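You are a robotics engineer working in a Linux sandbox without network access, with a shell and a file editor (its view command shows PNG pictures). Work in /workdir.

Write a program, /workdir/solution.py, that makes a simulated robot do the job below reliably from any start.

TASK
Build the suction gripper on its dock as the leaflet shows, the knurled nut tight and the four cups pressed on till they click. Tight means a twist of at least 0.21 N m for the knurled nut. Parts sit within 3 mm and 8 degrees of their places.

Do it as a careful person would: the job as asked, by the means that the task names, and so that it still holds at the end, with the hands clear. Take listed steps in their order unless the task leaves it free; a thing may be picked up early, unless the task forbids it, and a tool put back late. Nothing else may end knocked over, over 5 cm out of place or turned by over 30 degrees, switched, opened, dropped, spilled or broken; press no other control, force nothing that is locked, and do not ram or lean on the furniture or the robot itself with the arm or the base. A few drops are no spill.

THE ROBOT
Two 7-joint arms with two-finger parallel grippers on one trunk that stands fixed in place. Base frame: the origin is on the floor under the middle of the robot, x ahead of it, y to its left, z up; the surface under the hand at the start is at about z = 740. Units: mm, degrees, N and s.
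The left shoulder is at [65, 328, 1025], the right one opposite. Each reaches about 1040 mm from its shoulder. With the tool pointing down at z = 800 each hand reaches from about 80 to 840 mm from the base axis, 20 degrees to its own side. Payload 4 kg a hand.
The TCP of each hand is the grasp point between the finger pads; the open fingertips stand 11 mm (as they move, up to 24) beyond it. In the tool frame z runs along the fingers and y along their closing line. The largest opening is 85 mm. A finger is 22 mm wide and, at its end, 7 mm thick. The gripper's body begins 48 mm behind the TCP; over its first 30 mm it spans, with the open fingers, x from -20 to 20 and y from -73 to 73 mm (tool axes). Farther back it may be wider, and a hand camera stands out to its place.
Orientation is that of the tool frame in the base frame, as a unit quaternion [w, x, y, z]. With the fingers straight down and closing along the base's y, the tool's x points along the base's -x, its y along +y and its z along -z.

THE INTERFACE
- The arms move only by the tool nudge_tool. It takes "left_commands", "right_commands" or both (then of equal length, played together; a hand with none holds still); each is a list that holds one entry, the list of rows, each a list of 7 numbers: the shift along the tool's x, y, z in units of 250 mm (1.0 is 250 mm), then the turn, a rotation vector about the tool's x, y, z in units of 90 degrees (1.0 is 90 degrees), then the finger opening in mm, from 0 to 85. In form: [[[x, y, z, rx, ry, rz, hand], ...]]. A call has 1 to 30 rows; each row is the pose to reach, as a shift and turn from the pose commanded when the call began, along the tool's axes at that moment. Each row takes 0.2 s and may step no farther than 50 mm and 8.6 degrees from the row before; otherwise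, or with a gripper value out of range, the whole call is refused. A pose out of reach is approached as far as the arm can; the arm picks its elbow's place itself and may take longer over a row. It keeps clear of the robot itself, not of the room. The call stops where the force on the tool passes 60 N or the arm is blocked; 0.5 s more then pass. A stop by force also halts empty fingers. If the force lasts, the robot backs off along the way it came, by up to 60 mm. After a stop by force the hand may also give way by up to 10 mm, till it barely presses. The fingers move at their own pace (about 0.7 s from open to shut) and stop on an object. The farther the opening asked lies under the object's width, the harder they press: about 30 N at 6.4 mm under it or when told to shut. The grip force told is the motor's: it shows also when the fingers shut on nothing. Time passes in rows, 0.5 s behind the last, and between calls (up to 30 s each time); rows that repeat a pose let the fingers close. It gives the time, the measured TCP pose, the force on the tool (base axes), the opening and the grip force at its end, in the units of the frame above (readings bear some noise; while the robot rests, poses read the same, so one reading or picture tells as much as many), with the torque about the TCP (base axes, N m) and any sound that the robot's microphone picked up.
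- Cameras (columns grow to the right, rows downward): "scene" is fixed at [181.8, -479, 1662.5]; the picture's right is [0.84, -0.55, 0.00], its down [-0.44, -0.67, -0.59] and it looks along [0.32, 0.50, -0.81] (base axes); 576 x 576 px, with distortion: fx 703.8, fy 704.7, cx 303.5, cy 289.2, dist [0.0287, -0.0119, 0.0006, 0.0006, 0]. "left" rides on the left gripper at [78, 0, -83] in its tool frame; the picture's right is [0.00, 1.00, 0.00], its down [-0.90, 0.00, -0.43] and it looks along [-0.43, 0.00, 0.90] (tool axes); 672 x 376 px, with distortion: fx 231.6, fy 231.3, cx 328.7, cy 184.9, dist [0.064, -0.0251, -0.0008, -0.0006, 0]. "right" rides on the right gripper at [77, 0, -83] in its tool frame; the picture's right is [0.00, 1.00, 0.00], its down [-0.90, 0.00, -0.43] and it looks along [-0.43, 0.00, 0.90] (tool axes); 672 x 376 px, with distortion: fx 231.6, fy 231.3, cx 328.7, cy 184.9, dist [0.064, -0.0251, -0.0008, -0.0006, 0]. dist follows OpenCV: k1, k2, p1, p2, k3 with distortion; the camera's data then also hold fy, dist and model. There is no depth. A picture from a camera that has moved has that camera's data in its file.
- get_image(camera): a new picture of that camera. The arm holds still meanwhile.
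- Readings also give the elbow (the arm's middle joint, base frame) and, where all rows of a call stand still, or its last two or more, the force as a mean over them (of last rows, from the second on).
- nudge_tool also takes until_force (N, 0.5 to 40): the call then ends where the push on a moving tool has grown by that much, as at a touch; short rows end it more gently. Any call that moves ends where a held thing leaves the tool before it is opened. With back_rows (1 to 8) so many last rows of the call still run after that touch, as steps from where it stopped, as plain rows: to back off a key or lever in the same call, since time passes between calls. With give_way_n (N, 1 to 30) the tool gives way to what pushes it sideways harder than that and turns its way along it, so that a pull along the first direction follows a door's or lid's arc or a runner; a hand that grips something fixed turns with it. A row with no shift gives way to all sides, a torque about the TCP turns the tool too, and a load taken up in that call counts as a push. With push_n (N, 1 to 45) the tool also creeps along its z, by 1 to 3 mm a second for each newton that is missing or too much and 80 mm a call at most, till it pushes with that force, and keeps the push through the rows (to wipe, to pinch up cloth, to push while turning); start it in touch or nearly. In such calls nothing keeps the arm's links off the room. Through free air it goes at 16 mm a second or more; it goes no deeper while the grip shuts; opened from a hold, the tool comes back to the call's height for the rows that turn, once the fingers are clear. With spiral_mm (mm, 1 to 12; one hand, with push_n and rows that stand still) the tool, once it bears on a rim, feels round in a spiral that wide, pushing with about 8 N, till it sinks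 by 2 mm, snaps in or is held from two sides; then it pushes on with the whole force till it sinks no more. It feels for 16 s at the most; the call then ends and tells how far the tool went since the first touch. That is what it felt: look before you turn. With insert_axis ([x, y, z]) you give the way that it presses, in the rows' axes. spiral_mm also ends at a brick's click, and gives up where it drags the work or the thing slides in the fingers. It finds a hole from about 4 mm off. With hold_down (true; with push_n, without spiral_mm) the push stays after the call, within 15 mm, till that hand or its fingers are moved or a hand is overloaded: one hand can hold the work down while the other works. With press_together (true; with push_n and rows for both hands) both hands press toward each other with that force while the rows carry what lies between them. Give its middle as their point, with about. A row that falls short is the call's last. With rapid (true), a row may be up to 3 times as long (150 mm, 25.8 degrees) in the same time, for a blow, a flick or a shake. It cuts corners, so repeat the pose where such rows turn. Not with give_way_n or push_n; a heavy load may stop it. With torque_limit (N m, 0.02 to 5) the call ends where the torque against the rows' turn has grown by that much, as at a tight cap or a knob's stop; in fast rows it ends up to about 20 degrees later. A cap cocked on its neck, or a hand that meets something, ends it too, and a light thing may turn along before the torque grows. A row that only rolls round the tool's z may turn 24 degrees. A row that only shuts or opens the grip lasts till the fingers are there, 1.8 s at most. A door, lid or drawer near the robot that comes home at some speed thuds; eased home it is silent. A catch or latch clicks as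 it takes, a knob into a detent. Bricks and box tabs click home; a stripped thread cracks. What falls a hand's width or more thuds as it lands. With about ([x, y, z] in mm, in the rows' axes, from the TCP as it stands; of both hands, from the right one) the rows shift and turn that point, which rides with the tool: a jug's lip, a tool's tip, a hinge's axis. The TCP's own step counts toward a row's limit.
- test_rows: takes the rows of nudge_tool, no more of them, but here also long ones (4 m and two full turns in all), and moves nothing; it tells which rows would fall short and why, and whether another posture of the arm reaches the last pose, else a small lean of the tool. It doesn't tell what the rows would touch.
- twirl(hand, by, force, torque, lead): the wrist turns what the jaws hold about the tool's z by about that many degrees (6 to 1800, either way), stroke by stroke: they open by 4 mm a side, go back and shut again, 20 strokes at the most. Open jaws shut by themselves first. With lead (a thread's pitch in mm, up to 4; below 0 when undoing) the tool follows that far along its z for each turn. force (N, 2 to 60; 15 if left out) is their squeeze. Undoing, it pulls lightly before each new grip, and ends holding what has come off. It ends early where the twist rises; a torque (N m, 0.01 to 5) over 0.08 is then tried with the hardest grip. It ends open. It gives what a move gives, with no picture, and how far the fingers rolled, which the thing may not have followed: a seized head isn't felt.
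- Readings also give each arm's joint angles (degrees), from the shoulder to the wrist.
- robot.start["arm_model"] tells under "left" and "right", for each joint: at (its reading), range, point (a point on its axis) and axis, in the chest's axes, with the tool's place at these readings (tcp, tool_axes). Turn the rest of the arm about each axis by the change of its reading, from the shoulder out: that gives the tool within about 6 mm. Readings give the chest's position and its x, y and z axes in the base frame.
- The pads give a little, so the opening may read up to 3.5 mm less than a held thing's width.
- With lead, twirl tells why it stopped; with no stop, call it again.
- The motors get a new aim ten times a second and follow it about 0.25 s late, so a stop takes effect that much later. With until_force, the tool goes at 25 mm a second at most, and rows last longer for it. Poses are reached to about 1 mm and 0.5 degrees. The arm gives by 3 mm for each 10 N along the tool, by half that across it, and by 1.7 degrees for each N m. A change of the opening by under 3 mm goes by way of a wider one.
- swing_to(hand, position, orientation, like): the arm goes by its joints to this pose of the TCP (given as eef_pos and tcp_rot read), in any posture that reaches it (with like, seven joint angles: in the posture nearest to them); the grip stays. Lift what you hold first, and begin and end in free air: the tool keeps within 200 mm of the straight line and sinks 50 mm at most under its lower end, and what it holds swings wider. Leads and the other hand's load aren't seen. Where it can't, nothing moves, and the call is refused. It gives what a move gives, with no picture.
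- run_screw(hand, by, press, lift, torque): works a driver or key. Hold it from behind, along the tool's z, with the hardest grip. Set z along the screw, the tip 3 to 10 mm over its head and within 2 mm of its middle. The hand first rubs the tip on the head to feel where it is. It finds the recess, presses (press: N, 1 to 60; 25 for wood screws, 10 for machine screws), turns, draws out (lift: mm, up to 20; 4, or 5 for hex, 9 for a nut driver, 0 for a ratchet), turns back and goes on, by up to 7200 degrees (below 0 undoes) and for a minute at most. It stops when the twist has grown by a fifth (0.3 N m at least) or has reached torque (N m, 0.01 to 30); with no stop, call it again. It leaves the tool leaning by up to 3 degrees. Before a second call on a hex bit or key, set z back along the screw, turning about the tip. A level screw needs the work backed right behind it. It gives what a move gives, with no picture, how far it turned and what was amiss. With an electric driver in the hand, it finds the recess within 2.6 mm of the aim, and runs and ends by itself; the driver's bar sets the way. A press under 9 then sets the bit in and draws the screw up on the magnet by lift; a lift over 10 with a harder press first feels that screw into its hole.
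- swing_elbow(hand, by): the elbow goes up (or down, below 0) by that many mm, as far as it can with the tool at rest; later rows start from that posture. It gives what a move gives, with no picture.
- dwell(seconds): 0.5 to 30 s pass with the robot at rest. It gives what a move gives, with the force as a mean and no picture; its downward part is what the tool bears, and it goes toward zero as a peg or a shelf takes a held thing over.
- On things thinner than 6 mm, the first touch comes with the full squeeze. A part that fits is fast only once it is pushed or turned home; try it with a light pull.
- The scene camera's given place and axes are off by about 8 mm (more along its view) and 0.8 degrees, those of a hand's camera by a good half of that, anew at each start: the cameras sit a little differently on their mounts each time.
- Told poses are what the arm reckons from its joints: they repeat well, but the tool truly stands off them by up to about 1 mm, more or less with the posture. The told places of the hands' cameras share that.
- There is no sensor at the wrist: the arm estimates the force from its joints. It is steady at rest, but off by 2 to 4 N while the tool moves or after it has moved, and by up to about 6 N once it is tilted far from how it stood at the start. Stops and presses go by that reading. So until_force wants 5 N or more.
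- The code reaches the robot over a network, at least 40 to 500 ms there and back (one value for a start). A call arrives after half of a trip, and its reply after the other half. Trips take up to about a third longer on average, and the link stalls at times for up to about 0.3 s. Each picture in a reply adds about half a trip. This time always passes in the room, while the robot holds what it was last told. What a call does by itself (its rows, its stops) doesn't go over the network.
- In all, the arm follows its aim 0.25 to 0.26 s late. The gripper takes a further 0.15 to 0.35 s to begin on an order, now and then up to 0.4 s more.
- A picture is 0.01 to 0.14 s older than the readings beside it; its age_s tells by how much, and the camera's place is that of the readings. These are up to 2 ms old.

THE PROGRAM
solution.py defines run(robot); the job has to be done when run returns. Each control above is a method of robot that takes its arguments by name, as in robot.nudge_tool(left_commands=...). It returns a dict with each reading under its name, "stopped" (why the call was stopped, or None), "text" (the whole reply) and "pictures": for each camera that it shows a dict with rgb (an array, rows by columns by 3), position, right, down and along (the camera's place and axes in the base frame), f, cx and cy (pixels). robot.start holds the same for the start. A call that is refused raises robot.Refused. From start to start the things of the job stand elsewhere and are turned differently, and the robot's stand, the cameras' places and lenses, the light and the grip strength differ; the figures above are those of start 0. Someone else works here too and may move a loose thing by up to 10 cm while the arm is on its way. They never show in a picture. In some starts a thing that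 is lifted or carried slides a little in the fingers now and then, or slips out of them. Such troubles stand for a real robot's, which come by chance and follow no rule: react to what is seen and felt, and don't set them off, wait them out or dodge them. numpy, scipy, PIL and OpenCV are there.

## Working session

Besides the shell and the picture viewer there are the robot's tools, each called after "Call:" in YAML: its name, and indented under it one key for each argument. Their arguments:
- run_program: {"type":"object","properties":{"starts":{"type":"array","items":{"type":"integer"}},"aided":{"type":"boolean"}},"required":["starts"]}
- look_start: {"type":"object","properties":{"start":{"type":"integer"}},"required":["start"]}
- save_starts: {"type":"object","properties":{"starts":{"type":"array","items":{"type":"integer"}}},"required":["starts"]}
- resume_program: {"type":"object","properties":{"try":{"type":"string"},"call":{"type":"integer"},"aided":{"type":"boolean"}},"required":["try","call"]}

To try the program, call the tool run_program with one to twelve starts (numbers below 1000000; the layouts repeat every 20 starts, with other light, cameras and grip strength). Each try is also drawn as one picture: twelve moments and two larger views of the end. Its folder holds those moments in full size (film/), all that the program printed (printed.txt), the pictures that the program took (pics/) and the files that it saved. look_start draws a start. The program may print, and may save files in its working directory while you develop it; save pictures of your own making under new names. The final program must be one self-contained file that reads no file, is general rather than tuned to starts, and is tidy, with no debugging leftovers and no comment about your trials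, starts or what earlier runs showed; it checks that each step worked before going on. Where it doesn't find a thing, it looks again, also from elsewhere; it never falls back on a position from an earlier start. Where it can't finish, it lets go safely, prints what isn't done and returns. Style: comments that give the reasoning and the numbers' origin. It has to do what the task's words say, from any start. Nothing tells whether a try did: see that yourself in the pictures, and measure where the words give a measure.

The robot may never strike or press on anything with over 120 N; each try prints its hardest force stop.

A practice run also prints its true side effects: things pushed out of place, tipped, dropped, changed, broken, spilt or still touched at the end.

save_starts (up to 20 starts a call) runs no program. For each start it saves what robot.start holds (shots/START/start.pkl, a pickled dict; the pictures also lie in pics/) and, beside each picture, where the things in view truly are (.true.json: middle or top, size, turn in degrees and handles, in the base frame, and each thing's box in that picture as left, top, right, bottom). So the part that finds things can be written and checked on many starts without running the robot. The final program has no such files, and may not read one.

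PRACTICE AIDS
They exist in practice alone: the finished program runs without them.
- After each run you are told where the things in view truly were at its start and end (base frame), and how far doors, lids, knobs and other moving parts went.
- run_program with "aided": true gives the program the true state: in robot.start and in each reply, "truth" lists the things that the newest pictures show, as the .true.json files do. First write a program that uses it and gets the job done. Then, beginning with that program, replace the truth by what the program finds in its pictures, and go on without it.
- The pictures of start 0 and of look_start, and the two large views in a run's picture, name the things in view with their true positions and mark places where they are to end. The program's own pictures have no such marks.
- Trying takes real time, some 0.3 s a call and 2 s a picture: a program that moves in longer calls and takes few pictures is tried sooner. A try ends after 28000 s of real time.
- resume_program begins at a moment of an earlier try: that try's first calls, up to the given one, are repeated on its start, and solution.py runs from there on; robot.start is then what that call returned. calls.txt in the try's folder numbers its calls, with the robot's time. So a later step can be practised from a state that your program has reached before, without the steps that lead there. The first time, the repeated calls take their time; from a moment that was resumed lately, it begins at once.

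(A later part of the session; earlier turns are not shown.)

Call:
resume_program:
  try: "007_start0"
  call: 123
  aided: true

```text
start 0: the program ran to its end; ended at 464 s after 42 calls; force stops 0; side effects: none; picture: runs/008_start0/film.png
truly, at the start (base frame, mm): marker sleeve middle [444.0, 233.0, 763.0], turned 104.0 degrees; bumper ring middle [380.0, 368.0, 749.0], turned 128.0 degrees; manifold middle [446.0, 526.0, 756.0], turned -58.0 degrees; stem retainer middle [592.0, 257.0, 749.0], turned -36.0 degrees; bronze filter middle [574.0, 110.0, 749.0], turned 14.0 degrees; cup stem middle [354.0, 157.0, 765.0], turned 39.0 degrees; bronze filter middle [409.0, 83.0, 749.0], turned -122.0 degrees; cup stem middle [749.0, -193.0, 765.0], turned -125.0 degrees; bronze filter middle [649.0, -41.0, 749.0], turned -30.0 degrees; cup stem middle [632.0, 110.0, 765.0], turned -88.0 degrees; bronze filter middle [664.0, -86.0, 749.0], turned 41.0 degrees; cup stem middle [487.0, 75.0, 765.0], turned 48.0 degrees; knurled nut middle [384.0, 216.0, 747.0], turned -97.0 degrees; suction cup middle [612.0, 47.0, 758.0], turned 142.0 degrees; suction cup middle [378.0, -112.0, 758.0], turned 147.0 degrees; suction cup middle [575.0, -290.0, 758.0], turned -114.0 degrees
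truly, at the end (base frame, mm): marker sleeve middle [487.0, 151.0, 785.0], turned 103.0 degrees; bumper ring middle [487.0, 151.0, 817.0], turned 133.0 degrees; manifold middle [487.0, 150.0, 844.0], turned -87.0 degrees; stem retainer middle [487.0, 150.0, 877.0], turned 4.0 degrees; bronze filter middle [574.0, 110.0, 749.0], turned 14.0 degrees; cup stem middle [436.0, 147.0, 876.0], turned 43.0 degrees; cup stem middle [749.0, -193.0, 765.0], turned -125.0 degrees; cup stem middle [539.0, 153.0, 876.0], turned -84.0 degrees; bronze filter middle [664.0, -86.0, 749.0], turned 41.0 degrees; cup stem middle [487.0, 75.0, 765.0], turned 48.0 degrees; knurled nut middle [487.0, 150.0, 893.0], turned -132.0 degrees; suction cup middle [539.0, 153.0, 908.0], turned 142.0 degrees; suction cup middle [436.0, 147.0, 908.0], turned 147.0 degrees; suction cup middle [480.0, -289.0, 758.0], turned 40.0 degrees; gripper leaflet middle [836.0, 96.0, 873.0], turned -99.0 degrees; parts board middle [518.0, -102.0, 751.0], turned -91.0 degrees
at the wrist rose to the torque asked for
ret v001 [0.34 0.08 0.28 3.55] 0.54
 nut (array([-0.03,  0.15,  0.21]), 0.6268274784088135)
ret v002 [ 0.35  0.14 -0.19  3.53] 0.53
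 nut (array([-0.28,  0.28, -0.64]), 0.6396206021308899)
cup v003 [-0.3  -0.14  0.28 -0.01] 0.55
at t=407.3 [ 377.49 -112.12  782.82] F [-0.3 -0.2  1.1] gap 55.2 0.0 None 
grip t=409.2 [ 377.49 -112.22  782.92] F [ 0.  -0.6  1.1] gap 39.7 30.0 None 
 in hand v004 [ 0.4   0.57 -0.72 -0.47 -0.  ] 0.59
touch t=418.1 [434.95 147.78 932.77] F [ 2.3  1.3 -0.7] gap 39.7 30.2 stopped in row 13 (left hand): the force on the tool changed {'heard': 'snap'}
 bottom [ 0.39  0.89 21.83]
 in hand v005 [ 0.41  0.55 -0.72 -0.56 -0.  ] 0.58
touch t=420.5 [435.07 147.77 932.55] F [1.  0.8 0.8] gap 39.7 30.0 stopped in row 5 (left hand): the force on the tool changed  
 bottom [ 0.52  0.95 21.61]
 in hand v006 [ 0.4   0.54 -0.71 -0.59 -0.  ] 0.57
touch t=422.6 [435.13 147.66 932.4 ] F [-0.5  4.8 13.2] gap 39.7 30.1 None 
 bottom [ 0.48  0.84 21.45]
 in hand v007 [ 0.4   0.55 -0.72 -0.68 -0.  ] 0.56
touch t=424.8 [435.41 147.33 932.31] F [-4.   6.6 27.4] gap 39.7 30.1 None 
 bottom [ 0.91  0.41 21.37]
 in hand v008 [ 0.28  0.49 -0.83 -1.04  0.  ] 0.55
open t=427.0 [436.15 146.58 932.3 ] F [0.6 0.8 0.5] gap 55.2 0.0 None 
cup (array([ 0.46, -0.01,  0.86, -0.03,  1.39]), 0.6898930668830872)
cup v010 [-0.15  0.61  0.33 -0.01] 0.52
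at t=434.5 [612.78  47.28 782.41] F [ 0.6  0.3 -0.1] gap 55.2 0.1 None 
grip t=436.5 [612.88  47.28 782.81] F [0.4 0.7 0. ] gap 40.0 29.1 None 
 in hand v011 [ 0.69  0.03 -0.85 -0.29  0.  ] 0.56
touch t=444.0 [539.09 153.19 939.9 ] F [-2.3 -0.9 -0.6] gap 40.0 29.9 stopped in row 8 (left hand): the force on the tool changed  
 bottom [-0.7   0.02 29.1 ]
 in hand v012 [ 0.65  0.06 -0.82 -0.43  0.01] 0.55
open t=445.8 [539.73 154.58 939.93] F [-0.8 -0.6  0.2] gap 54.7 0.1 None 
cup (array([-0.2 ,  0.06,  5.53,  5.76,  3.36]), 0.44995686411857605)
press t=453.9 [538.71 153.61 950.7 ] F [-1.2 -0.5  0.8] gap 8.3 0.1 stopped in row 13 (left hand): the force on the tool changed {'heard': 'snap'}
press t=455.9 [538.61 153.71 950.7 ] F [-0.9 -0.5  0.9] gap 8.3 0.0 stopped in row 7 (left hand): the force on the tool changed  
press t=458.7 [538.71 153.61 950.7 ] F [-1.  -0.3  0.5] gap 8.3 0.1 stopped in row 8 (left hand): the force on the tool changed  
press t=461.1 [538.61 153.61 950.5 ] F [-5.1  1.5 19.2] gap 8.3 0.1 None 
cup (array([-0.21,  0.1 ,  3.56,  5.26,  3.86]), 0.4083479046821594)
```

```bash
head -c 1500 /workdir/runs/008_start0/printed.txt
```

```text
twirl t=396.0 [487.9 150.9 912.7] F [-0.2  0.5  0.3] gap 45.1 0.1 the twist at the wrist rose to the torque asked for {'fingers rolled': 475.0, 'strokes': 5}
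t: 396.0
left_eef_pos: [487.9, 150.9, 912.7]
left_tcp_rot: [-0.002, -0.523, 0.852, -0.004]
left_forc ... 
fingers rolled: 475.0
strokes: 5
stopped: the twist at the wrist rose to the torque asked for
ret v001 [0.34 0.08 0.28 3.55] 0.54
 nut (array([-0.03,  0.15,  0.21]), 0.6268274784088135)
ret v002 [ 0.35  0.14 -0.19  3.53] 0.53
 nut (array([-0.28,  0.28, -0.64]), 0.6396206021308899)
cup v003 [-0.3  -0.14  0.28 -0.01] 0.55
at t=407.3 [ 377.49 -112.12  782.82] F [-0.3 -0.2  1.1] gap 55.2 0.0 None 
grip t=409.2 [ 377.49 -112.22  782.92] F [ 0.  -0.6  1.1] gap 39.7 30.0 None 
 in hand v004 [ 0.4   0.57 -0.72 -0.47 -0.  ] 0.59
touch t=418.1 [434.95 147.78 932.77] F [ 2.3  1.3 -0.7] gap 39.7 30.2 stopped in row 13 (left hand): the force on the tool changed {'heard': 'snap'}
 bottom [ 0.39  0.89 21.83]
 in hand v005 [ 0.41  0.55 -0.72 -0.56 -0.  ] 0.58
touch t=420.5 [435.07 147.77 932.55] F [1.  0.8 0.8] gap 39.7 30.0 stopped in row 5 (left hand): the force on the tool changed  
 bottom [ 0.52  0.95 21.61]
 in hand v006 [ 0.4   0.54 -0.71 -0.59 -0.  ] 0.57
touch t=422.6 [435.13 147.66 932.4 ] F [-0.5  4.8 13.2] gap 39.7 30.1 None 
 bottom [ 0.48  0.84 21.45]
 in hand v007 [ 0.4   0.55 -0.72 -0.68 -0.  ] 0.56
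touch t=424.8 [435.41 147.33 932.31] F [-4.   6.6 27.4] gap 39.7 30.1 None 
 bottom [ 0.91  0.41 21.37]
 in hand v008 [
```

```bash
cd /workdir && ls -R src dev | head -50 && cat src/00_head.py src/10_geometry.py src/15_hand.py
```

```text
dev:
build.sh
dbg.py
dims.py
e1.py
e2.py
e3.py
e4.py
geo.py
lib0.py
mont.py
t1.py
t2.py
t3.py
tools.py

src:
00_head.py
10_geometry.py
15_hand.py
20_view.py
25_parts.py
40_arm.py
import itertools

import cv2
import numpy as np
from scipy import ndimage
from scipy.optimize import minimize
from scipy.spatial.transform import Rotation

# ---------------------------------------------------------------- geometry

X, Y, Z = np.eye(3)


def turn(axis, degrees):
    return Rotation.from_rotvec(np.radians(degrees) * unit(axis)).as_matrix()


def turn_by(vector):
    return Rotation.from_rotvec(vector, degrees=True).as_matrix()


def turn_between(a, b):
    """Rotation vector in degrees, in a's axes, that takes the axes a to the axes b."""
    return Rotation.from_matrix(a.T @ b).as_rotvec(degrees=True)


def norm(v):
    return float(np.linalg.norm(v))


def unit(v):
    v = np.asarray(v, float)
    return v / np.maximum(np.linalg.norm(v, axis=-1, keepdims=True), 1e-9)


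def heading(v):
    return float(np.degrees(np.arctan2(v[1], v[0])))


def towards(degrees):
    return np.array([np.cos(np.radians(degrees)), np.sin(np.radians(degrees)), 0.0])


def wrap(degrees, period=360.0):
    return (degrees + period / 2) % period - period / 2


def apart(a, b):
    """Distance in the table's plane."""
    return norm(np.subtract(a[:2], b[:2]))


def at_height(p, z):
    return np.array([p[0], p[1], z], float)


class Pose:
    """Place p and axes R (columns) of a frame."""

    def __init__(self, p, R=np.eye(3)):
        self.p, self.R = np.array(p, float), np.array(R, float)

    def __call__(self, points):
        return np.asarray(points, float) @ self.R.T + self.p

    def __mul__(self, other):
        return Pose(self(other.p), self.R @ other.R)

    def local(self, points):
        return (np.asarray(points, float) - self.p) @ self.R

    def inverse(self):
        return Pose(-self.p @ self.R, self.R.T)

    def shifted(self, by):
        return Pose(self.p + by, self.R)

    @property
    def axis(self):
        return self.R[:, 2]

    @property
    def yaw(self):
        return heading(self.R[:, 0])

    @property
    def tilt(self):
        return float(np.degrees(np.arccos(np.clip(self.R[2, 2], -1, 1))))


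def segment_points(a, b, step):
    a, b = np.asarray(a, float), np.asarray(b, float)
    n = max(1, int(norm(b - a) / step))
    return a + np.outer((np.arange(n) + 0.5) / n, b - a), np.tile(unit(b - a), (n, 1))


class Lathe:
    """A turned body about a line along z; outer and bore are lists of (z, radius)."""

    def __init__(self, outer, bore=(), at=(0, 0)):
        self.outer, self.bore = np.array(outer, float), np.array(bore, float).reshape(-1, 2)
        self.at = at_height(at, 0)

    def inside(self, points, grow=0.0):
        r = np.hypot(points[..., 0] - self.at[0], points[..., 1] - self.at[1])
        z = points[..., 2]
        found = (z > self.outer[0, 0] - grow) & (z < self.outer[-1, 0] + grow)
        found &= r < np.interp(z, *self.outer.T) + grow
        if len(self.bore):
            found &= r > np.interp(z, *self.bore.T, left=-99) - grow
        return found

    def rings(self, profile, step):
        for z, r in profile:
            a = np.linspace(0, 2 * np.pi, max(12, int(2 * np.pi * r / step)), endpoint=False)
            yield (self.at + np.c_[r * np.cos(a), r * np.sin(a), np.full_like(a, z)],
                   np.c_[-np.sin(a), np.cos(a), np.zeros_like(a)])

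    def edges(self, eye, step):
        """Points and tangents of the rims, and of the lines where the walls turn from the eye."""
        yield from self.rings(np.vstack([self.outer, self.bore]), step)
        eye = eye - self.at
        for (z0, r0), (z1, r1) in zip(self.outer, self.outer[1:]):
            if z1 - z0 > 1.5:
                c = (r0 + (r1 - r0) / (z1 - z0) * (eye[2] - z0)) / max(norm(eye[:2]), 1e-6)
                if abs(c) < 1:
                    for side in (-1, 1):
                        out = towards(heading(eye) + side * np.degrees(np.arccos(c)))
                        yield segment_points(self.at + r0 * out + z0 * Z, self.at + r1 * out + z1 * Z, step)

    def hulls(self):
        """Corner points of convex pieces that make up the body (its bore left out)."""
        rings = [p for p, _ in self.rings(self.outer, self.outer[:, 1].max() / 4)]
        return [np.vstack(pair) for pair in zip(rings, rings[1:])]


class Block:
    """A box between two corners; with hollow, a box cut out of the solid's other pieces."""

    def __init__(self, low, high, hollow=False):
        self.low, self.high, self.hollow = np.array(low, float), np.array(high, float), hollow
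        self.corners = np.array(list(itertools.product(*zip(low, high))), float)

    def inside(self, points, grow=0.0):
        return np.all((points > self.low - grow) & (points < self.high + grow), axis=-1)

    def edges(self, eye, step):
        for a, b in itertools.combinations(self.corners, 2):
            if np.count_nonzero(a != b) == 1:
                yield segment_points(a, b, step)

    def hulls(self):
        return [] if self.hollow else [self.corners]


class Solid:
    """A shape made of turned bodies and boxes, in its own frame."""

    def __init__(self, *pieces):
        self.pieces = pieces
        self.hulls = [hull for piece in pieces for hull in piece.hulls()]
        self.points = np.vstack(self.hulls)
        low, high = self.points.min(0), self.points.max(0)
        self.middle, self.height, self.span = (low + high) / 2, high[2], norm(high - low)

    def inside(self, points, grow=0.0):
        found = np.zeros(points.shape[:-1], bool)
        for piece in self.pieces:
            if getattr(piece, "hollow", False):
                found &= ~piece.inside(points, -grow)
            else:
                found |= piece.inside(points, grow)
        return found

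    def hides(self, points, eye):
        """Which of the points the solid hides from the eye (all in the solid's frame)."""
        way = unit(eye - points)
        first = np.maximum(np.sum((self.middle - points) * way, 1) - self.span / 2, 0)
        steps = np.r_[0.5, 1.0, np.arange(1.6, self.span, max(1.5, self.span / 60))]
        along = first[:, None] + steps
        return self.inside(points[:, None] + along[..., None] * way[:, None], -0.12).any(1)

    def visible_edges(self, eye, step):
        points, tangents = map(np.vstack, zip(*(e for piece in self.pieces for e in piece.edges(eye, step))))
        # A true edge has material on well under half of the ways round it.
        a = unit(np.cross(tangents, [0.31, 0.23, 0.92]))
        b = np.cross(tangents, a)
        angles = np.linspace(0, 2 * np.pi, 16, endpoint=False)[:, None, None]
        filled = self.inside(points + 0.3 * (np.cos(angles) * a + np.sin(angles) * b)).mean(0)
        keep = (filled > 0.05) & (filled < 0.9) & ~self.hides(points, eye)
        flat = np.abs(filled - 0.5) < 0.04
        if len(self.pieces) > 1:
            # Where two pieces lie flush there is no edge to see.
            keep &= ~(flat & (np.abs(tangents[:, 2]) < 0.01))
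        return points[keep], tangents[keep]
# ---------------------------------------------------------------- the hand's shape

CAMERA = Pose((77, 0, -82.2), np.array([[0, -0.903, -0.4295], [1, 0, 0], [0, -0.4295, 0.903]]))


def fingertips(gap):
    """How far the tips stand beyond the TCP: 11 mm when open; they swing on 57.5 mm links."""
    return float(11 + np.sqrt(57.5 ** 2 - (min(gap, 85) / 2 - 5.5) ** 2) - 44)


def finger_boxes(gap):
    """The two fingers from the tips back to the knuckles, as boxes in the tool's frame."""
    half, tip = gap / 2, fingertips(gap)
    boxes = []
    for wide, thick, back, front in ((11, 7.5, 38, 0), (9, 14, 38, 6), (19, 17, 62, 37), (15, 34, 80, 40)):
        boxes.append(((-wide, half, tip - back), (wide, half + thick, tip - front)))
        boxes.append(((-wide, -half - thick, tip - back), (wide, -half, tip - front)))
    return boxes


def hand_boxes(gap):
    """The whole hand: fingers, links, body, wrist, the box on its back and the two cameras."""
    near, far = max(56, gap / 2 + 20), max(68, gap / 2 + 32)
    return np.array(finger_boxes(gap) + [
        ((-15, gap / 2, -50), (15, near, -32)), ((-15, -near, -50), (15, -gap / 2, -32)),
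        ((-20, -far, -104), (20, far, -48)), ((-38, -40, -190), (38, 40, -104)),
        ((-46, -46, -350), (46, 46, -190)), ((-57, -21, -122), (-29, 21, -84)),
        ((63, -25, -118), (92, 25, -84)), ((38, -25, -128), (101, 25, -98)),
        ((38, -46, -178), (85, 46, -135))], float)
```

```bash
cd /workdir && cat src/20_view.py src/25_parts.py src/40_arm.py
```

```text
# ---------------------------------------------------------------- pictures


class View:
    """One picture with its camera. mount corrects the told place of the camera."""

    def __init__(self, picture, mount=Pose((0, 0, 0)), gap=85.0):
        self.rgb = np.asarray(picture["rgb"])
        self.size = np.array(self.rgb.shape[1::-1])
        self.focal = np.array([picture["f"], picture.get("fy", picture["f"])], float)
        self.centre = np.array([picture["cx"], picture["cy"]], float)
        self.dist = np.array(picture.get("dist", np.zeros(5)), float)
        u, _, vt = np.linalg.svd(np.array([picture[k] for k in ("right", "down", "along")], float).T)
        self.told = Pose(picture["position"], u @ vt)
        self.camera = self.told * mount
        self.hidden = hand_mask(self, gap)
        self.smooth = cv2.GaussianBlur(self.rgb.astype(np.float32), (0, 0), 0.7)

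    @property
    def eye(self):
        return self.camera.p

    def pixels(self, points):
        """Pixels of points that are given in the camera's frame."""
        depth = np.maximum(points[..., 2], 1.0)
        x, y = points[..., 0] / depth, points[..., 1] / depth
        # The lens's formula folds back outside the picture, so it is held at the corners' value.
        r2 = np.minimum(x * x + y * y, 2.8)
        k1, k2, p1, p2, k3 = self.dist
        radial = 1 + r2 * (k1 + r2 * (k2 + r2 * k3))
        return np.stack([x * radial + 2 * p1 * x * y + p2 * (r2 + 2 * x * x),
                         y * radial + 2 * p2 * x * y + p1 * (r2 + 2 * y * y)], -1) * self.focal + self.centre

    def project(self, points):
        return self.pixels(self.camera.local(points))

    def rays(self, uv):
        uv = np.asarray(uv, float)
        xy = (uv - self.centre) / self.focal
        for _ in range(8):
            xy = xy + (uv - self.pixels(np.append(xy, np.ones_like(xy[..., :1]), -1) * 100)) / self.focal
        return unit(np.append(xy, np.ones_like(xy[..., :1]), -1)) @ self.camera.R.T

    def on_level(self, uv, z):
        rays = self.rays(uv)
        return self.eye + rays * ((z - self.eye[2]) / np.minimum(rays[..., 2:], -0.02))

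    def holds(self, uv, margin=2):
        return np.all((uv >= margin) & (uv <= self.size - 1 - margin), axis=-1)


def sample(image, uv):
    """The image's values at pixels (rows by columns by 2), interpolated."""
    uv = np.clip(uv, -2000, 2000).astype(np.float32)
    return cv2.remap(image, uv[..., 0], uv[..., 1], cv2.INTER_LINEAR, borderMode=cv2.BORDER_REPLICATE)


def paint(view, hulls, scale=1, corner=(0, 0), size=None):
    """Mask of convex pieces that are given in the camera's frame."""
    mask = np.zeros(tuple(view.size[::-1] if size is None else size[::-1]), np.uint8)
    for hull in hulls:
        uv = (view.pixels(hull) - corner + 0.5) * scale - 0.5
        cv2.fillConvexPoly(mask, cv2.convexHull((np.clip(uv, -9000, 9000) * 16).astype(np.int32)), 1, shift=4)
    return mask > 0


def hand_mask(view, gap):
    """Where the hand hides the room in its own camera's picture."""
    boxes = hand_boxes(gap)[:10].tolist() + [((-20, -74, -75), (20, 74, -48))]
    mask = paint(view, [CAMERA.local(Block(*box).corners) for box in boxes])
    return ndimage.binary_dilation(mask, iterations=2)


# ---------------------------------------------------------------- fitting edges


def drawn_edges(view, solid, pose, hidden=None):
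    """Visible edge points of a solid (in its own frame), with their pixels and normals there."""
    step = max(0.8, 1.5 * norm(view.eye - pose(solid.middle)) / view.focal[0])
    points, tangents = solid.visible_edges(pose.local(view.eye), step)
    uv = view.project(pose(points))
    along = view.project(pose(points + 0.2 * tangents)) - uv
    keep = view.holds(uv, 4) & (view.camera.local(pose(points))[:, 2] > 20)
    keep &= np.linalg.norm(along, axis=1) > 0.03 / step
    column, row = np.round(uv[keep]).astype(int).T
    keep[keep] = ~(view.hidden if hidden is None else hidden)[row, column]
    return points[keep], uv[keep], unit(along[keep] @ [[0, 1], [-1, 0]])


def nearest_edges(view, uv, normals, reach):
    """For each point the likeliest edge along its normal: how far off in pixels, and how clear."""
    t = np.arange(-np.ceil(reach) - 1, np.ceil(reach) + 1.1, 0.5)
    profile = sample(view.smooth, uv[:, None] + t[:, None] * normals[:, None])
    slope = np.linalg.norm(profile[:, 2:] - profile[:, :-2], axis=2)
    before, here, after = slope[:, :-2], slope[:, 1:-1], slope[:, 2:]
    clear = here ** 2 / (here ** 2 + EDGE_SLOPE ** 2) * ((here >= before) & (here > after))
    best = np.argmax(clear * np.exp(-0.5 * (1.5 * t[2:-2] / reach) ** 2), 1)
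    pick = np.arange(len(uv)), best
    bend = np.minimum(before[pick] - 2 * here[pick] + after[pick], -1e-3)
    return t[2:-2][best] + np.clip(0.25 * (before[pick] - after[pick]) / bend, -0.3, 0.3), clear[pick]


EDGE_SLOPE = 10.0  # colour change per pixel that counts as half clear; the grain gives 2 to 5


def best_shift(view, uv, normals, reach):
    """The shift in pixels that lays most of the points on edges that run their way."""
    steps = np.arange(-reach, reach + 0.1)
    shifts = np.stack(np.meshgrid(steps, steps), -1).reshape(-1, 1, 2)
    thin = slice(None, None, 1 + len(uv) // 300)
    uv, normals = uv[thin] + shifts, normals[thin]
    slope = np.linalg.norm(sample(view.smooth, uv + normals) - sample(view.smooth, uv - normals), axis=2)
    return shifts[np.argmax((slope / (slope + 4 * EDGE_SLOPE)).sum(1)), 0]


def fit_edges(views, solid, place, spread, reaches=(3, 2, 1.5, 1), search=0, mount=None):
    """Fits a solid's edges to those in the pictures.

    place(x) is the solid's pose, and mount(x), if given, the camera's correction; x starts at 0 and is
    expected within spread. Returns x and the share of the drawn edges that the pictures bear out.
    """
    x, spread = np.zeros(len(spread)), np.asarray(spread, float)
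    support = 0.0
    for number, reach in enumerate(((search,) if search else ()) + tuple(reaches)):
        marks = []
        for view in views:
            if mount:
                view.camera = view.told * mount(x)
            points, uv, normals = drawn_edges(view, solid, place(x))
            if len(points) < 8:
                continue
            if search and number == 0:
                off, clear = normals @ best_shift(view, uv, normals, reach), np.ones(len(uv))
            else:
                off, clear = nearest_edges(view, uv, normals, reach)
            marks.append((view, points, uv + off[:, None] * normals, normals, clear))
        if not marks:
            return x, 0.0
        clear = np.concatenate([mark[4] for mark in marks])

        def misses(x):
            pose, correction = place(x), mount(x) if mount else None
            return np.concatenate([
                np.sum((view.pixels((view.told * correction if mount else view.camera).local(pose(points)))
                        - goal) * normals, 1) for view, points, goal, normals, _ in marks])

        slopes = np.stack([(misses(x + step) - misses(x)) for step in np.diag(spread / 100)], 1) * 100 / spread
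        for _ in range(5):
            miss = misses(x)
            weight = clear / (1 + (miss / (0.35 * reach)) ** 2)
            x = x - np.linalg.solve((slopes.T * weight) @ slopes + np.diag(1 / spread ** 2),
                                    (slopes.T * weight) @ miss + x / spread ** 2)
        support = float(np.mean(clear * (np.abs(misses(x)) < 0.8)))
    if mount:
        for view in views:
            view.camera = view.told * mount(x)
    return x, support
# ---------------------------------------------------------------- the parts, measured in close pictures (mm)

TABLE = 740.0
PORT_CIRCLE = 52.0
PORTS = [PORT_CIRCLE * towards(a) for a in (0, 90, 180, 270)]


def arms(half_width, inner, outer, height):
    return [Block((inner, -half_width, 0), (outer, half_width, height)),
            Block((-outer, -half_width, 0), (-inner, half_width, height)),
            Block((-half_width, inner, 0), (half_width, outer, height)),
            Block((-half_width, -outer, 0), (half_width, -inner, height))]


DOCK = Solid(Block((-55, -55, 0), (55, 55, 10)), Lathe([(10, 38), (22, 38), (22, 16), (86, 16), (88, 14)]),
             Block((-9.2, -9.2, 88), (9.2, 9.2, 100)), Lathe([(100, 4.7), (161, 4.7)]))
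BOARD = Solid(Block((-135, -85, 0), (135, 85, 14)))
SHAPES = {
    "sleeve": Solid(Lathe([(0, 25), (46, 25)], [(0, 16.6), (46, 16.6)])),
    "ring": Solid(Lathe([(0, 27), (18.7, 27)], [(0, 16.7), (17.5, 16.7), (18.7, 18)])),
    "manifold": Solid(Lathe([(0, 21), (32, 21)]), *arms(10.5, 15, 41, 31.4),
                      *[Lathe([(0, 15.2), (32, 15.2)], [(5, 8.7), (30, 8.7), (32, 10.6)], at) for at in PORTS],
                      Block((-9.7, -9.7, -1), (9.7, 9.7, 32), hollow=True)),
    "filter": Solid(Lathe([(0, 8), (18, 8)])),
    "stem": Solid(Lathe([(0, 7.9), (8, 7.9), (8, 11.6), (16, 11.6), (16, 7), (38, 7), (38, 4.5), (48, 4.5),
                         (50, 3)], [(0, 2.3), (50, 2.3)])),
    "retainer": Solid(Lathe([(0, 14.1), (17.5, 14.1)], [(0, 5.7), (17.5, 5.7)]), *arms(7.9, 10, 42, 5),
                      *[Lathe([(0, 14.5), (5, 14.5)], [(0, 8.3), (5, 8.3)], at) for at in PORTS]),
    "nut": Solid(Lathe([(0, 15.5), (14.6, 15.5)], [(0, 5.3), (14.6, 5.3)])),
    "cup": Solid(Lathe([(0, 10.6), (14, 10.6), (17, 18), (21, 12.5), (24.8, 18.2), (29, 12.5), (35.5, 20.5)],
                       [(0, 4.2), (30.5, 4.2), (35.5, 20)])),
}
# ---------------------------------------------------------------- the arms

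FINGERS_DOWN = np.diag([-1.0, 1.0, -1.0])
UPPER_ARM, FOREARM, WRIST_TO_TCP = 420.8, 314.3, 309.4  # from robot.start["arm_model"]
JOINT_SIGNS = {"left": np.array([-1, 1, 1, 1, 1, 1, 1]), "right": np.array([1, 1, -1, 1, -1, 1, -1])}


def pointing(yaw, lean=0.0):
    """Tool axes with the fingers down and the camera's side towards the heading yaw.

    A lean above 0 swings the hand's body away from that side, so that the camera rises.
    """
    return turn(Z, yaw + 180) @ turn(Y, lean) @ FINGERS_DOWN


class Arm:
    def __init__(self, robot, side):
        self.robot, self.side, self.reply = robot, side, robot.start
        self.shoulder = np.array(robot.start["chest position"]) + at_height(
            robot.start["arm_model"][side]["point"][0], 0)
        self.mount = Pose((0, 0, 0))
        # The pictures place the hand up to 1 mm off its readings; all aiming is in the pictures' terms.
        self.offset = np.zeros(3)
        self.pose = self.measured()
        self.gap = 85.0

    def read(self, name):
        return np.array(self.reply[f"{self.side}_{name}"], float)

    def measured(self):
        w, x, y, z = self.read("tcp_rot")
        return Pose(self.read("eef_pos") + self.offset, Rotation.from_quat([x, y, z, w]).as_matrix())

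    @property
    def opening(self):
        return float(self.read("finger_gap"))

    def joints(self, pose):
        """Joint angles for a pose with the elbow up (the links' 12 mm offsets left out), or None."""
        wrist = pose.p - WRIST_TO_TCP * pose.axis - self.shoulder
        far = norm(wrist)
        if not 245 < far < UPPER_ARM + FOREARM - 8:
            return None
        azimuth = heading(wrist)
        shoulder = np.degrees(np.arccos(wrist[2] / far)
                              - np.arccos((UPPER_ARM ** 2 - FOREARM ** 2 + far ** 2) / (2 * UPPER_ARM * far)))
        elbow = np.degrees(np.arccos((far ** 2 - UPPER_ARM ** 2 - FOREARM ** 2) / (2 * UPPER_ARM * FOREARM)))
        m = (turn(Z, azimuth) @ turn(Y, shoulder + elbow)).T @ pose.R * [-1, -1, 1]
        return np.array([azimuth, shoulder, 0, elbow, heading(m[:, 2]), np.degrees(np.arccos(m[2, 2])),
                         heading((-m[2, 0], m[2, 1]))])

    def reaches(self, pose):
        """Whether the pose is in reach with some degrees to spare before the joints' ends."""
        j = self.joints(pose)
        return j is not None and abs(j[0]) < 110 and abs(j[4]) < 120 and 15 < j[5] < 111 and abs(j[6]) < 165

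    def between(self, start, goal):
        """The way from start to goal as a function of 0..1, turning the way round that the wrist allows."""
        roll = 0.0
        a, b = self.joints(start), self.joints(goal)
        if a is not None and b is not None and norm(turn_between(start.R, goal.R)) > 60:
            roll = (b[0] - b[6]) - (a[0] - a[6])
        rest = turn_between(start.R, turn(Z, -roll) @ goal.R)
        return lambda s: Pose(start.p + s * (goal.p - start.p), turn(Z, s * roll) @ start.R @ turn_by(s * rest))

    def steps(self, start, goal, pace):
        """Poses for the rows from start to goal, speeding up and slowing down over about two rows."""
        way = self.between(start, goal)
        turned = sum(norm(turn_between(way(s).R, way(s + 0.25).R)) for s in (0, 0.25, 0.5, 0.75))
        rows = max(norm(goal.p - start.p) / pace, turned / 8.0)
        sizes = np.ones(max(1, int(np.ceil(rows))))
        if norm(goal.p - start.p) > 25:
            sizes = np.r_[0.5, np.ones(int(np.ceil(max(rows - 1, 0)))), 0.5, 0.2]
        return [way(s) for s in np.cumsum(sizes) / sizes.sum()]

    def move(self, *goals, pace=48.0, rest=0, gap=None, **options):
        """Goes through the goals in straight lines; pace is in mm a row. Returns why it stopped, or None."""
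        self.gap = self.gap if gap is None else float(np.clip(gap, 0, 85))
        poses, last = [], self.pose
        for goal in goals:
            poses += self.steps(last, goal, pace)
            last = goal
        poses += [last] * rest
        while poses:
            rows = []
            for pose in poses[:30]:
                turned = turn_between(self.pose.R, pose.R)
                if norm(turned) > 170:
                    break
                rows.append([*(self.pose.local(pose.p) / 250).tolist(), *(turned / 90).tolist(), self.gap])
            self.reply = self.robot.nudge_tool(**{f"{self.side}_commands": [rows]}, **options)
            self.pose, poses = poses[len(rows) - 1], poses[len(rows):]
            stopped, now = self.reply["stopped"], self.measured()
            if not stopped and not options and "short" in self.reply["text"]:
                stopped = "fell short"
            if stopped or options:
                self.pose = now
            if stopped:
                return stopped
        return None

    def grip(self, gap):
        self.move(rest=1, gap=gap)
        return self.opening

    def swing(self, goal):
        """Goes by the joints, which also brings the elbow back up."""
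        x, y, z, w = Rotation.from_matrix(goal.R).as_quat().tolist()
        self.reply = self.robot.swing_to(hand=self.side, position=(goal.p - self.offset).tolist(),
                                         orientation=[w, x, y, z],
                                         like=(self.joints(goal) * JOINT_SIGNS[self.side]).tolist())
        self.pose = self.measured()

    def look(self):
        """A picture of this hand's camera. It also tells where the hand is, more finely than the readings."""
        view = View(self.robot.get_image(camera=self.side)["pictures"][self.side], self.mount, self.opening)
        view.hand = view.told * CAMERA.inverse()
        self.offset = self.offset + view.hand.p - self.measured().p
        self.pose = view.hand
        return view
```

```bash
cd /workdir && cat dev/build.sh dev/tools.py dev/dbg.py dev/t3.py dev/t2.py; ls runs
```

```text
#!/bin/bash
# build.sh [extra dev files]: concatenates src/*.py (and extras) into solution.py
cd /workdir; python3 - "$@" <<'P'
import glob,sys
parts=[open(f).read().strip('\n') for f in sorted(glob.glob('src/*.py'))+sys.argv[1:]]
open('solution.py','w').write('\n\n\n'.join(parts)+'\n')
compile(open('solution.py').read(),'solution.py','exec')
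P
import glob,pickle,json,sys,os
SRC=''.join(open(f).read()+'\n\n' for f in sorted(glob.glob('/workdir/src/*.py')))
exec(compile(SRC,'src','exec'))
np.set_printoptions(precision=2,suppress=True,linewidth=200)
def loadpic(f):
    if f.endswith('.png'):
        P=json.load(open(f[:-4]+'.json')); P['rgb']=cv2.imread(f)[:,:,::-1].copy(); return P
    d=pickle.load(open(f,'rb')); d=d if 'rgb' in d else list(d['pictures'].values())[0]
    if d['rgb'].ndim<3: d['rgb']=cv2.imdecode(d['rgb'],1)
    return d
def loadview(f,mount=None):
    P=loadpic(f); v=View(P,mount or (Pose(*P['mount']) if 'mount' in P else Pose((0,0,0))),P.get('gap',85)); v.hand=v.told*CAMERA.inverse(); v.name=os.path.basename(f)[:-4]; v.side=P.get('side'); return v
def mountof(c): return Pose(c[:3],turn_by(c[3:6]))
def crop(v,things,centre,half,S=5,dots=True,gam=0.8,label=None,step=None):
    c=np.round(v.project(np.array(centre,float))).astype(int)
    M=np.array([[S,0,-S*(c[0]-half)],[0,S,-S*(c[1]-half)]],float); n=int(2*half*S)
    im=cv2.warpAffine(v.rgb,M,(n,n),flags=cv2.INTER_CUBIC); im=(255*(im/255.)**gam).astype(np.uint8)
    if dots:
        for sol,pose in things:
            p,_=sol.visible_edges(pose.local(v.eye),step or norm(v.eye-pose.p)/v.focal[0]*2.5)
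            for u in (v.project(pose(p))-(c-half))*S:
                cv2.circle(im,(int(u[0]*16),int(u[1]*16)),14,(255,0,255),-1,cv2.LINE_AA,4)
    if label: cv2.putText(im,str(label),(3,14),0,0.5,(255,255,0),1)
    return im
def sheet(ims,cols,out='/workdir/tmp/m.png'):
    h=max(i.shape[0] for i in ims); w=max(i.shape[1] for i in ims)
    ims=[np.pad(i,((0,h-i.shape[0]),(0,w-i.shape[1]),(0,0))) for i in ims]
    while len(ims)%cols: ims.append(np.zeros_like(ims[0]))
    cv2.imwrite(out,np.vstack([np.hstack(ims[i:i+cols]) for i in range(0,len(ims),cols)])[:,:,::-1])
import pickle
np.set_printoptions(precision=2,suppress=True,linewidth=200)
_n=[0]
_look=Arm.look
def _look_and_save(self,tag=''):
    P=self.robot.get_image(camera=self.side)["pictures"][self.side]
    class Once:
        def get_image(s,camera): return {"pictures":{camera:P}}
    robot,self.robot=self.robot,Once()
    try: v=_look(self)
    finally: self.robot=robot
    _n[0]+=1
    Q=dict(P); Q['gap']=self.opening; Q['mount']=(self.mount.p,self.mount.R); Q['side']=self.side; Q['rgb']=cv2.imencode('.png',np.asarray(P['rgb']))[1]
    v.name='v%03d'%_n[0]; pickle.dump(Q,open(v.name+'.pkl','wb'))
    return v
Arm.look=_look_and_save
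_init=Arm.__init__
def _init2(self,robot,side):
    if 'arm_model' not in robot.start: robot.start['arm_model']={'left':{'point':[[60,330,-128.4]]},'right':{'point':[[60,-330,-128.4]]}}
    _init(self,robot,side); self.gap=min(85,self.opening)
Arm.__init__=_init2
def say(a,tag):
    st=a.reply['stopped']
    print(tag,'t=%.1f'%a.reply['t'],a.measured().p,'F',a.read('force'),'gap',a.opening,a.read('finger_force'),st and st[:60],{k:v for k,v in a.reply.items() if not k.startswith(('left_','right_','chest','left joints','stopped')) and k not in('t','text','pictures','truth')} or '')
def locate(L,kind,p,yaw=0):
    v=L.look(); pl=lambda x:Pose(np.array(p,float)+x[:3],turn(Z,yaw+x[3]))
    x,s=fit_edges([v],SHAPES[kind],pl,[3,3,0.3,2],reaches=(4,3,2,1.5,1)); print(kind,v.name,x,round(s,2)); return pl(x)
def pick(L,kind,p,yaw,hyaw,tipz,width,extra=14):
    R=pointing(hyaw); e=fingertips(width)
    L.move(Pose(at_height(L.pose.p,980),L.pose.R),Pose(at_height(p,980),R),Pose(at_height(p,740+SHAPES[kind].height+50),R),gap=width+extra,rest=1)
    P=locate(L,kind,(*p,740),yaw)
    if kind in('manifold','retainer'): R=pointing(hyaw+P.yaw-yaw)
    G=Pose(at_height(P.p,740+tipz+e),R)
    L.move(G.shifted(25*Z),G,rest=1); say(L,'at'); L.grip(0); say(L,'grip')
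    held=L.measured().inverse()*P
    L.move(Pose(at_height(G.p,980),R)); return held
def inhand(L,kind,held):
    v=L.look(); m=SHAPES[kind].middle
    pl=lambda x:v.hand*Pose(held(m)+x[:3],turn_by([0,x[3],x[4]])@held.R)*Pose(-m)
    x,s=fit_edges([v],SHAPES[kind],pl,[1,0.5,0.5,2,1]); print(' in hand',v.name,x,round(s,2))
def run(robot):
    L=Arm(robot,'left'); L.mount=Pose((4.55,6.12,4.45),turn_by((0.09,-0.24,-0.25)))
    D=Pose((486.55,150.1,740),turn(Z,-0.12)); vs=[]
    def ret():
        v=L.look(); pl=lambda x:Pose(D((0,0,128.5))+x[:3],turn(Z,x[3]))
        x,s=fit_edges([v],SHAPES['retainer'],pl,[1,1,.5,4],reaches=(6,4,3,2,1.5,1)); print('ret',v.name,x,round(s,2))
        p2=lambda x:Pose(D((0,0,146))+x[:3]); print(' nut',fit_edges([v],SHAPES['nut'],p2,[.3,.3,4],reaches=(6,4,3,2,1.5,1)))
        return pl(x)
    for k in range(3):
        L.reply=robot.twirl(hand='left',by=1080,force=15,torque=0.35,lead=1.5); say(L,'twirl'); print(L.reply['text'][:100],'...',L.reply['text'][-150:].split('1.0]]')[-1]); M=ret()
        if L.reply['fingers rolled']<500: break
    L.gap=L.opening
    L.move(Pose(at_height(L.pose.p,950),L.pose.R),rest=2); M=ret()
    for p,hyaw,at,off in [((378,-112),0,PORTS[2],0),((612,47),-40,PORTS[0],1.2)]:
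        held=pick(L,'cup',p,0,hyaw,20,41)
        G=Pose(M(at)+off*Y,np.eye(3))*held.inverse()
        L.move(Pose(at_height(G.p,980),G.R),G.shifted(50*Z),G.shifted(37*Z),rest=2); inhand(L,'cup',held)
        for f in ((6,12,20,30) if off==0 else (6,)):
            L.move(G.shifted(15*Z),pace=1.5,until_force=f); say(L,'touch'); print(' bottom',M.local((L.measured()*held).p)-at)
            inhand(L,'cup',held)
        L.grip(55); say(L,'open')
        L.move(Pose(at_height(G.p,970),L.pose.R),rest=1); v=L.look()
        pl=lambda x:Pose(M(at)+22*Z+x[:3],turn_by([x[3],x[4],0])); print('cup',fit_edges([v],SHAPES['cup'],pl,[.5,.5,5,3,3],reaches=(8,6,4,3,2,1.5,1)))
        if off:
            L.grip(8); L.move(Pose(at_height(M(at),740+200+24),L.pose.R))
            for f in (6,12,20,30):
                L.move(Pose(at_height(M(at),740+175+24),L.pose.R),pace=1.5,until_force=f); say(L,'press')
            L.move(Pose(at_height(G.p,970),L.pose.R),rest=3,gap=55); v=L.look(); print('cup',fit_edges([v],SHAPES['cup'],pl,[.5,.5,5,3,3],reaches=(8,6,4,3,2,1.5,1)))
def locate(L,kind,p,yaw=0):
    v=L.look(); pl=lambda x:Pose(np.array(p,float)+x[:3],turn(Z,yaw+x[3]))
    x,s=fit_edges([v],SHAPES[kind],pl,[3,3,0.3,2],reaches=(4,3,2,1.5,1)); print(kind,v.name,x,round(s,2)); return pl(x)
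def pick(L,kind,p,yaw,hyaw,tipz,width,extra=14):
    R=pointing(hyaw); e=fingertips(width)
    L.move(Pose(at_height(L.pose.p,980),L.pose.R),Pose(at_height(p,980),R),Pose(at_height(p,740+SHAPES[kind].height+50),R),gap=width+extra,rest=1)
    P=locate(L,kind,(*p,740),yaw)
    if kind in('manifold','retainer'): R=pointing(hyaw+P.yaw-yaw)
    G=Pose(at_height(P.p,740+tipz+e),R)
    L.move(G.shifted(25*Z),G,rest=1); say(L,'at'); L.grip(0); say(L,'grip')
    held=L.measured().inverse()*P
    L.move(Pose(at_height(G.p,980),R)); return held
def inhand(L,kind,held):
    v=L.look(); m=SHAPES[kind].middle
    pl=lambda x:v.hand*Pose(held(m)+x[:3],turn_by([0,x[3],x[4]])@held.R)*Pose(-m)
    x,s=fit_edges([v],SHAPES[kind],pl,[1,0.5,0.5,2,1]); print(' in hand',v.name,x,round(s,2))
def run(robot):
    L=Arm(robot,'left'); L.mount=Pose((4.55,6.12,4.45),turn_by((0.09,-0.24,-0.25)))
    D=Pose((486.55,150.1,740),turn(Z,-0.12)); vs=[]
    for yaw in (0,90):
        L.move(Pose(D((0,0,200))+25*towards(yaw),pointing(yaw)),rest=2); vs.append(L.look())
    pl=lambda x:Pose(D((0,0,88))+x[:3],turn(Z,x[3])); x,s=fit_edges(vs,SHAPES['manifold'],pl,[2,2,1,2]); print('man',x,s)
    for v in vs: print(fit_edges([v],SHAPES['manifold'],pl,[2,2,.3,1]))
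    M=pl(x)
    for kind,p,yaw,hyaw,tipz,w,at,seat,start,end in [('filter',(409,83),0,45,9,16,PORTS[2],5,36,25),('filter',(649,-41),0,0,9,16,PORTS[0],5,36,25),
        ('stem',(354,157),0,0,18,14,PORTS[2],24,36,22),('stem',(632,110),0,70,18,14,PORTS[0],24,36,22),('retainer',(592,257),-36,9,7,28,(0,0,0),40,78,38),('nut',(384,216),0,30,3,31,(0,0,0),58,77,68)]:
        held=pick(L,kind,p,yaw,hyaw,tipz,w)
        G=Pose(M(at),turn(Z,M.yaw if kind=='retainer' else 0))*held.inverse()
        L.move(Pose(at_height(G.p,980),G.R),G.shifted((start+15)*Z),G.shifted(start*Z),rest=1); inhand(L,kind,held)
        print(' before',M.local((L.pose*held).p)-at)
        L.move(G.shifted(end*Z),pace=2,until_force=6); say(L,'touch'); print(' bottom',M.local((L.measured()*held).p)-at)
        L.look()
        if kind=='nut':
            for k in range(2):
                L.reply=robot.twirl(hand='left',by=1800,force=15,torque=0.35,lead=1.5); say(L,'twirl'); print(L.reply['text'][-400:]); L.look()
            L.gap=L.opening
        else: L.grip(w+10); say(L,'open')
        L.move(Pose(at_height(G.p,940),L.pose.R),rest=1); L.look()
002_start0
003_start0
004_start0
005_start0
006_start0
007_start0
008_start0
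```

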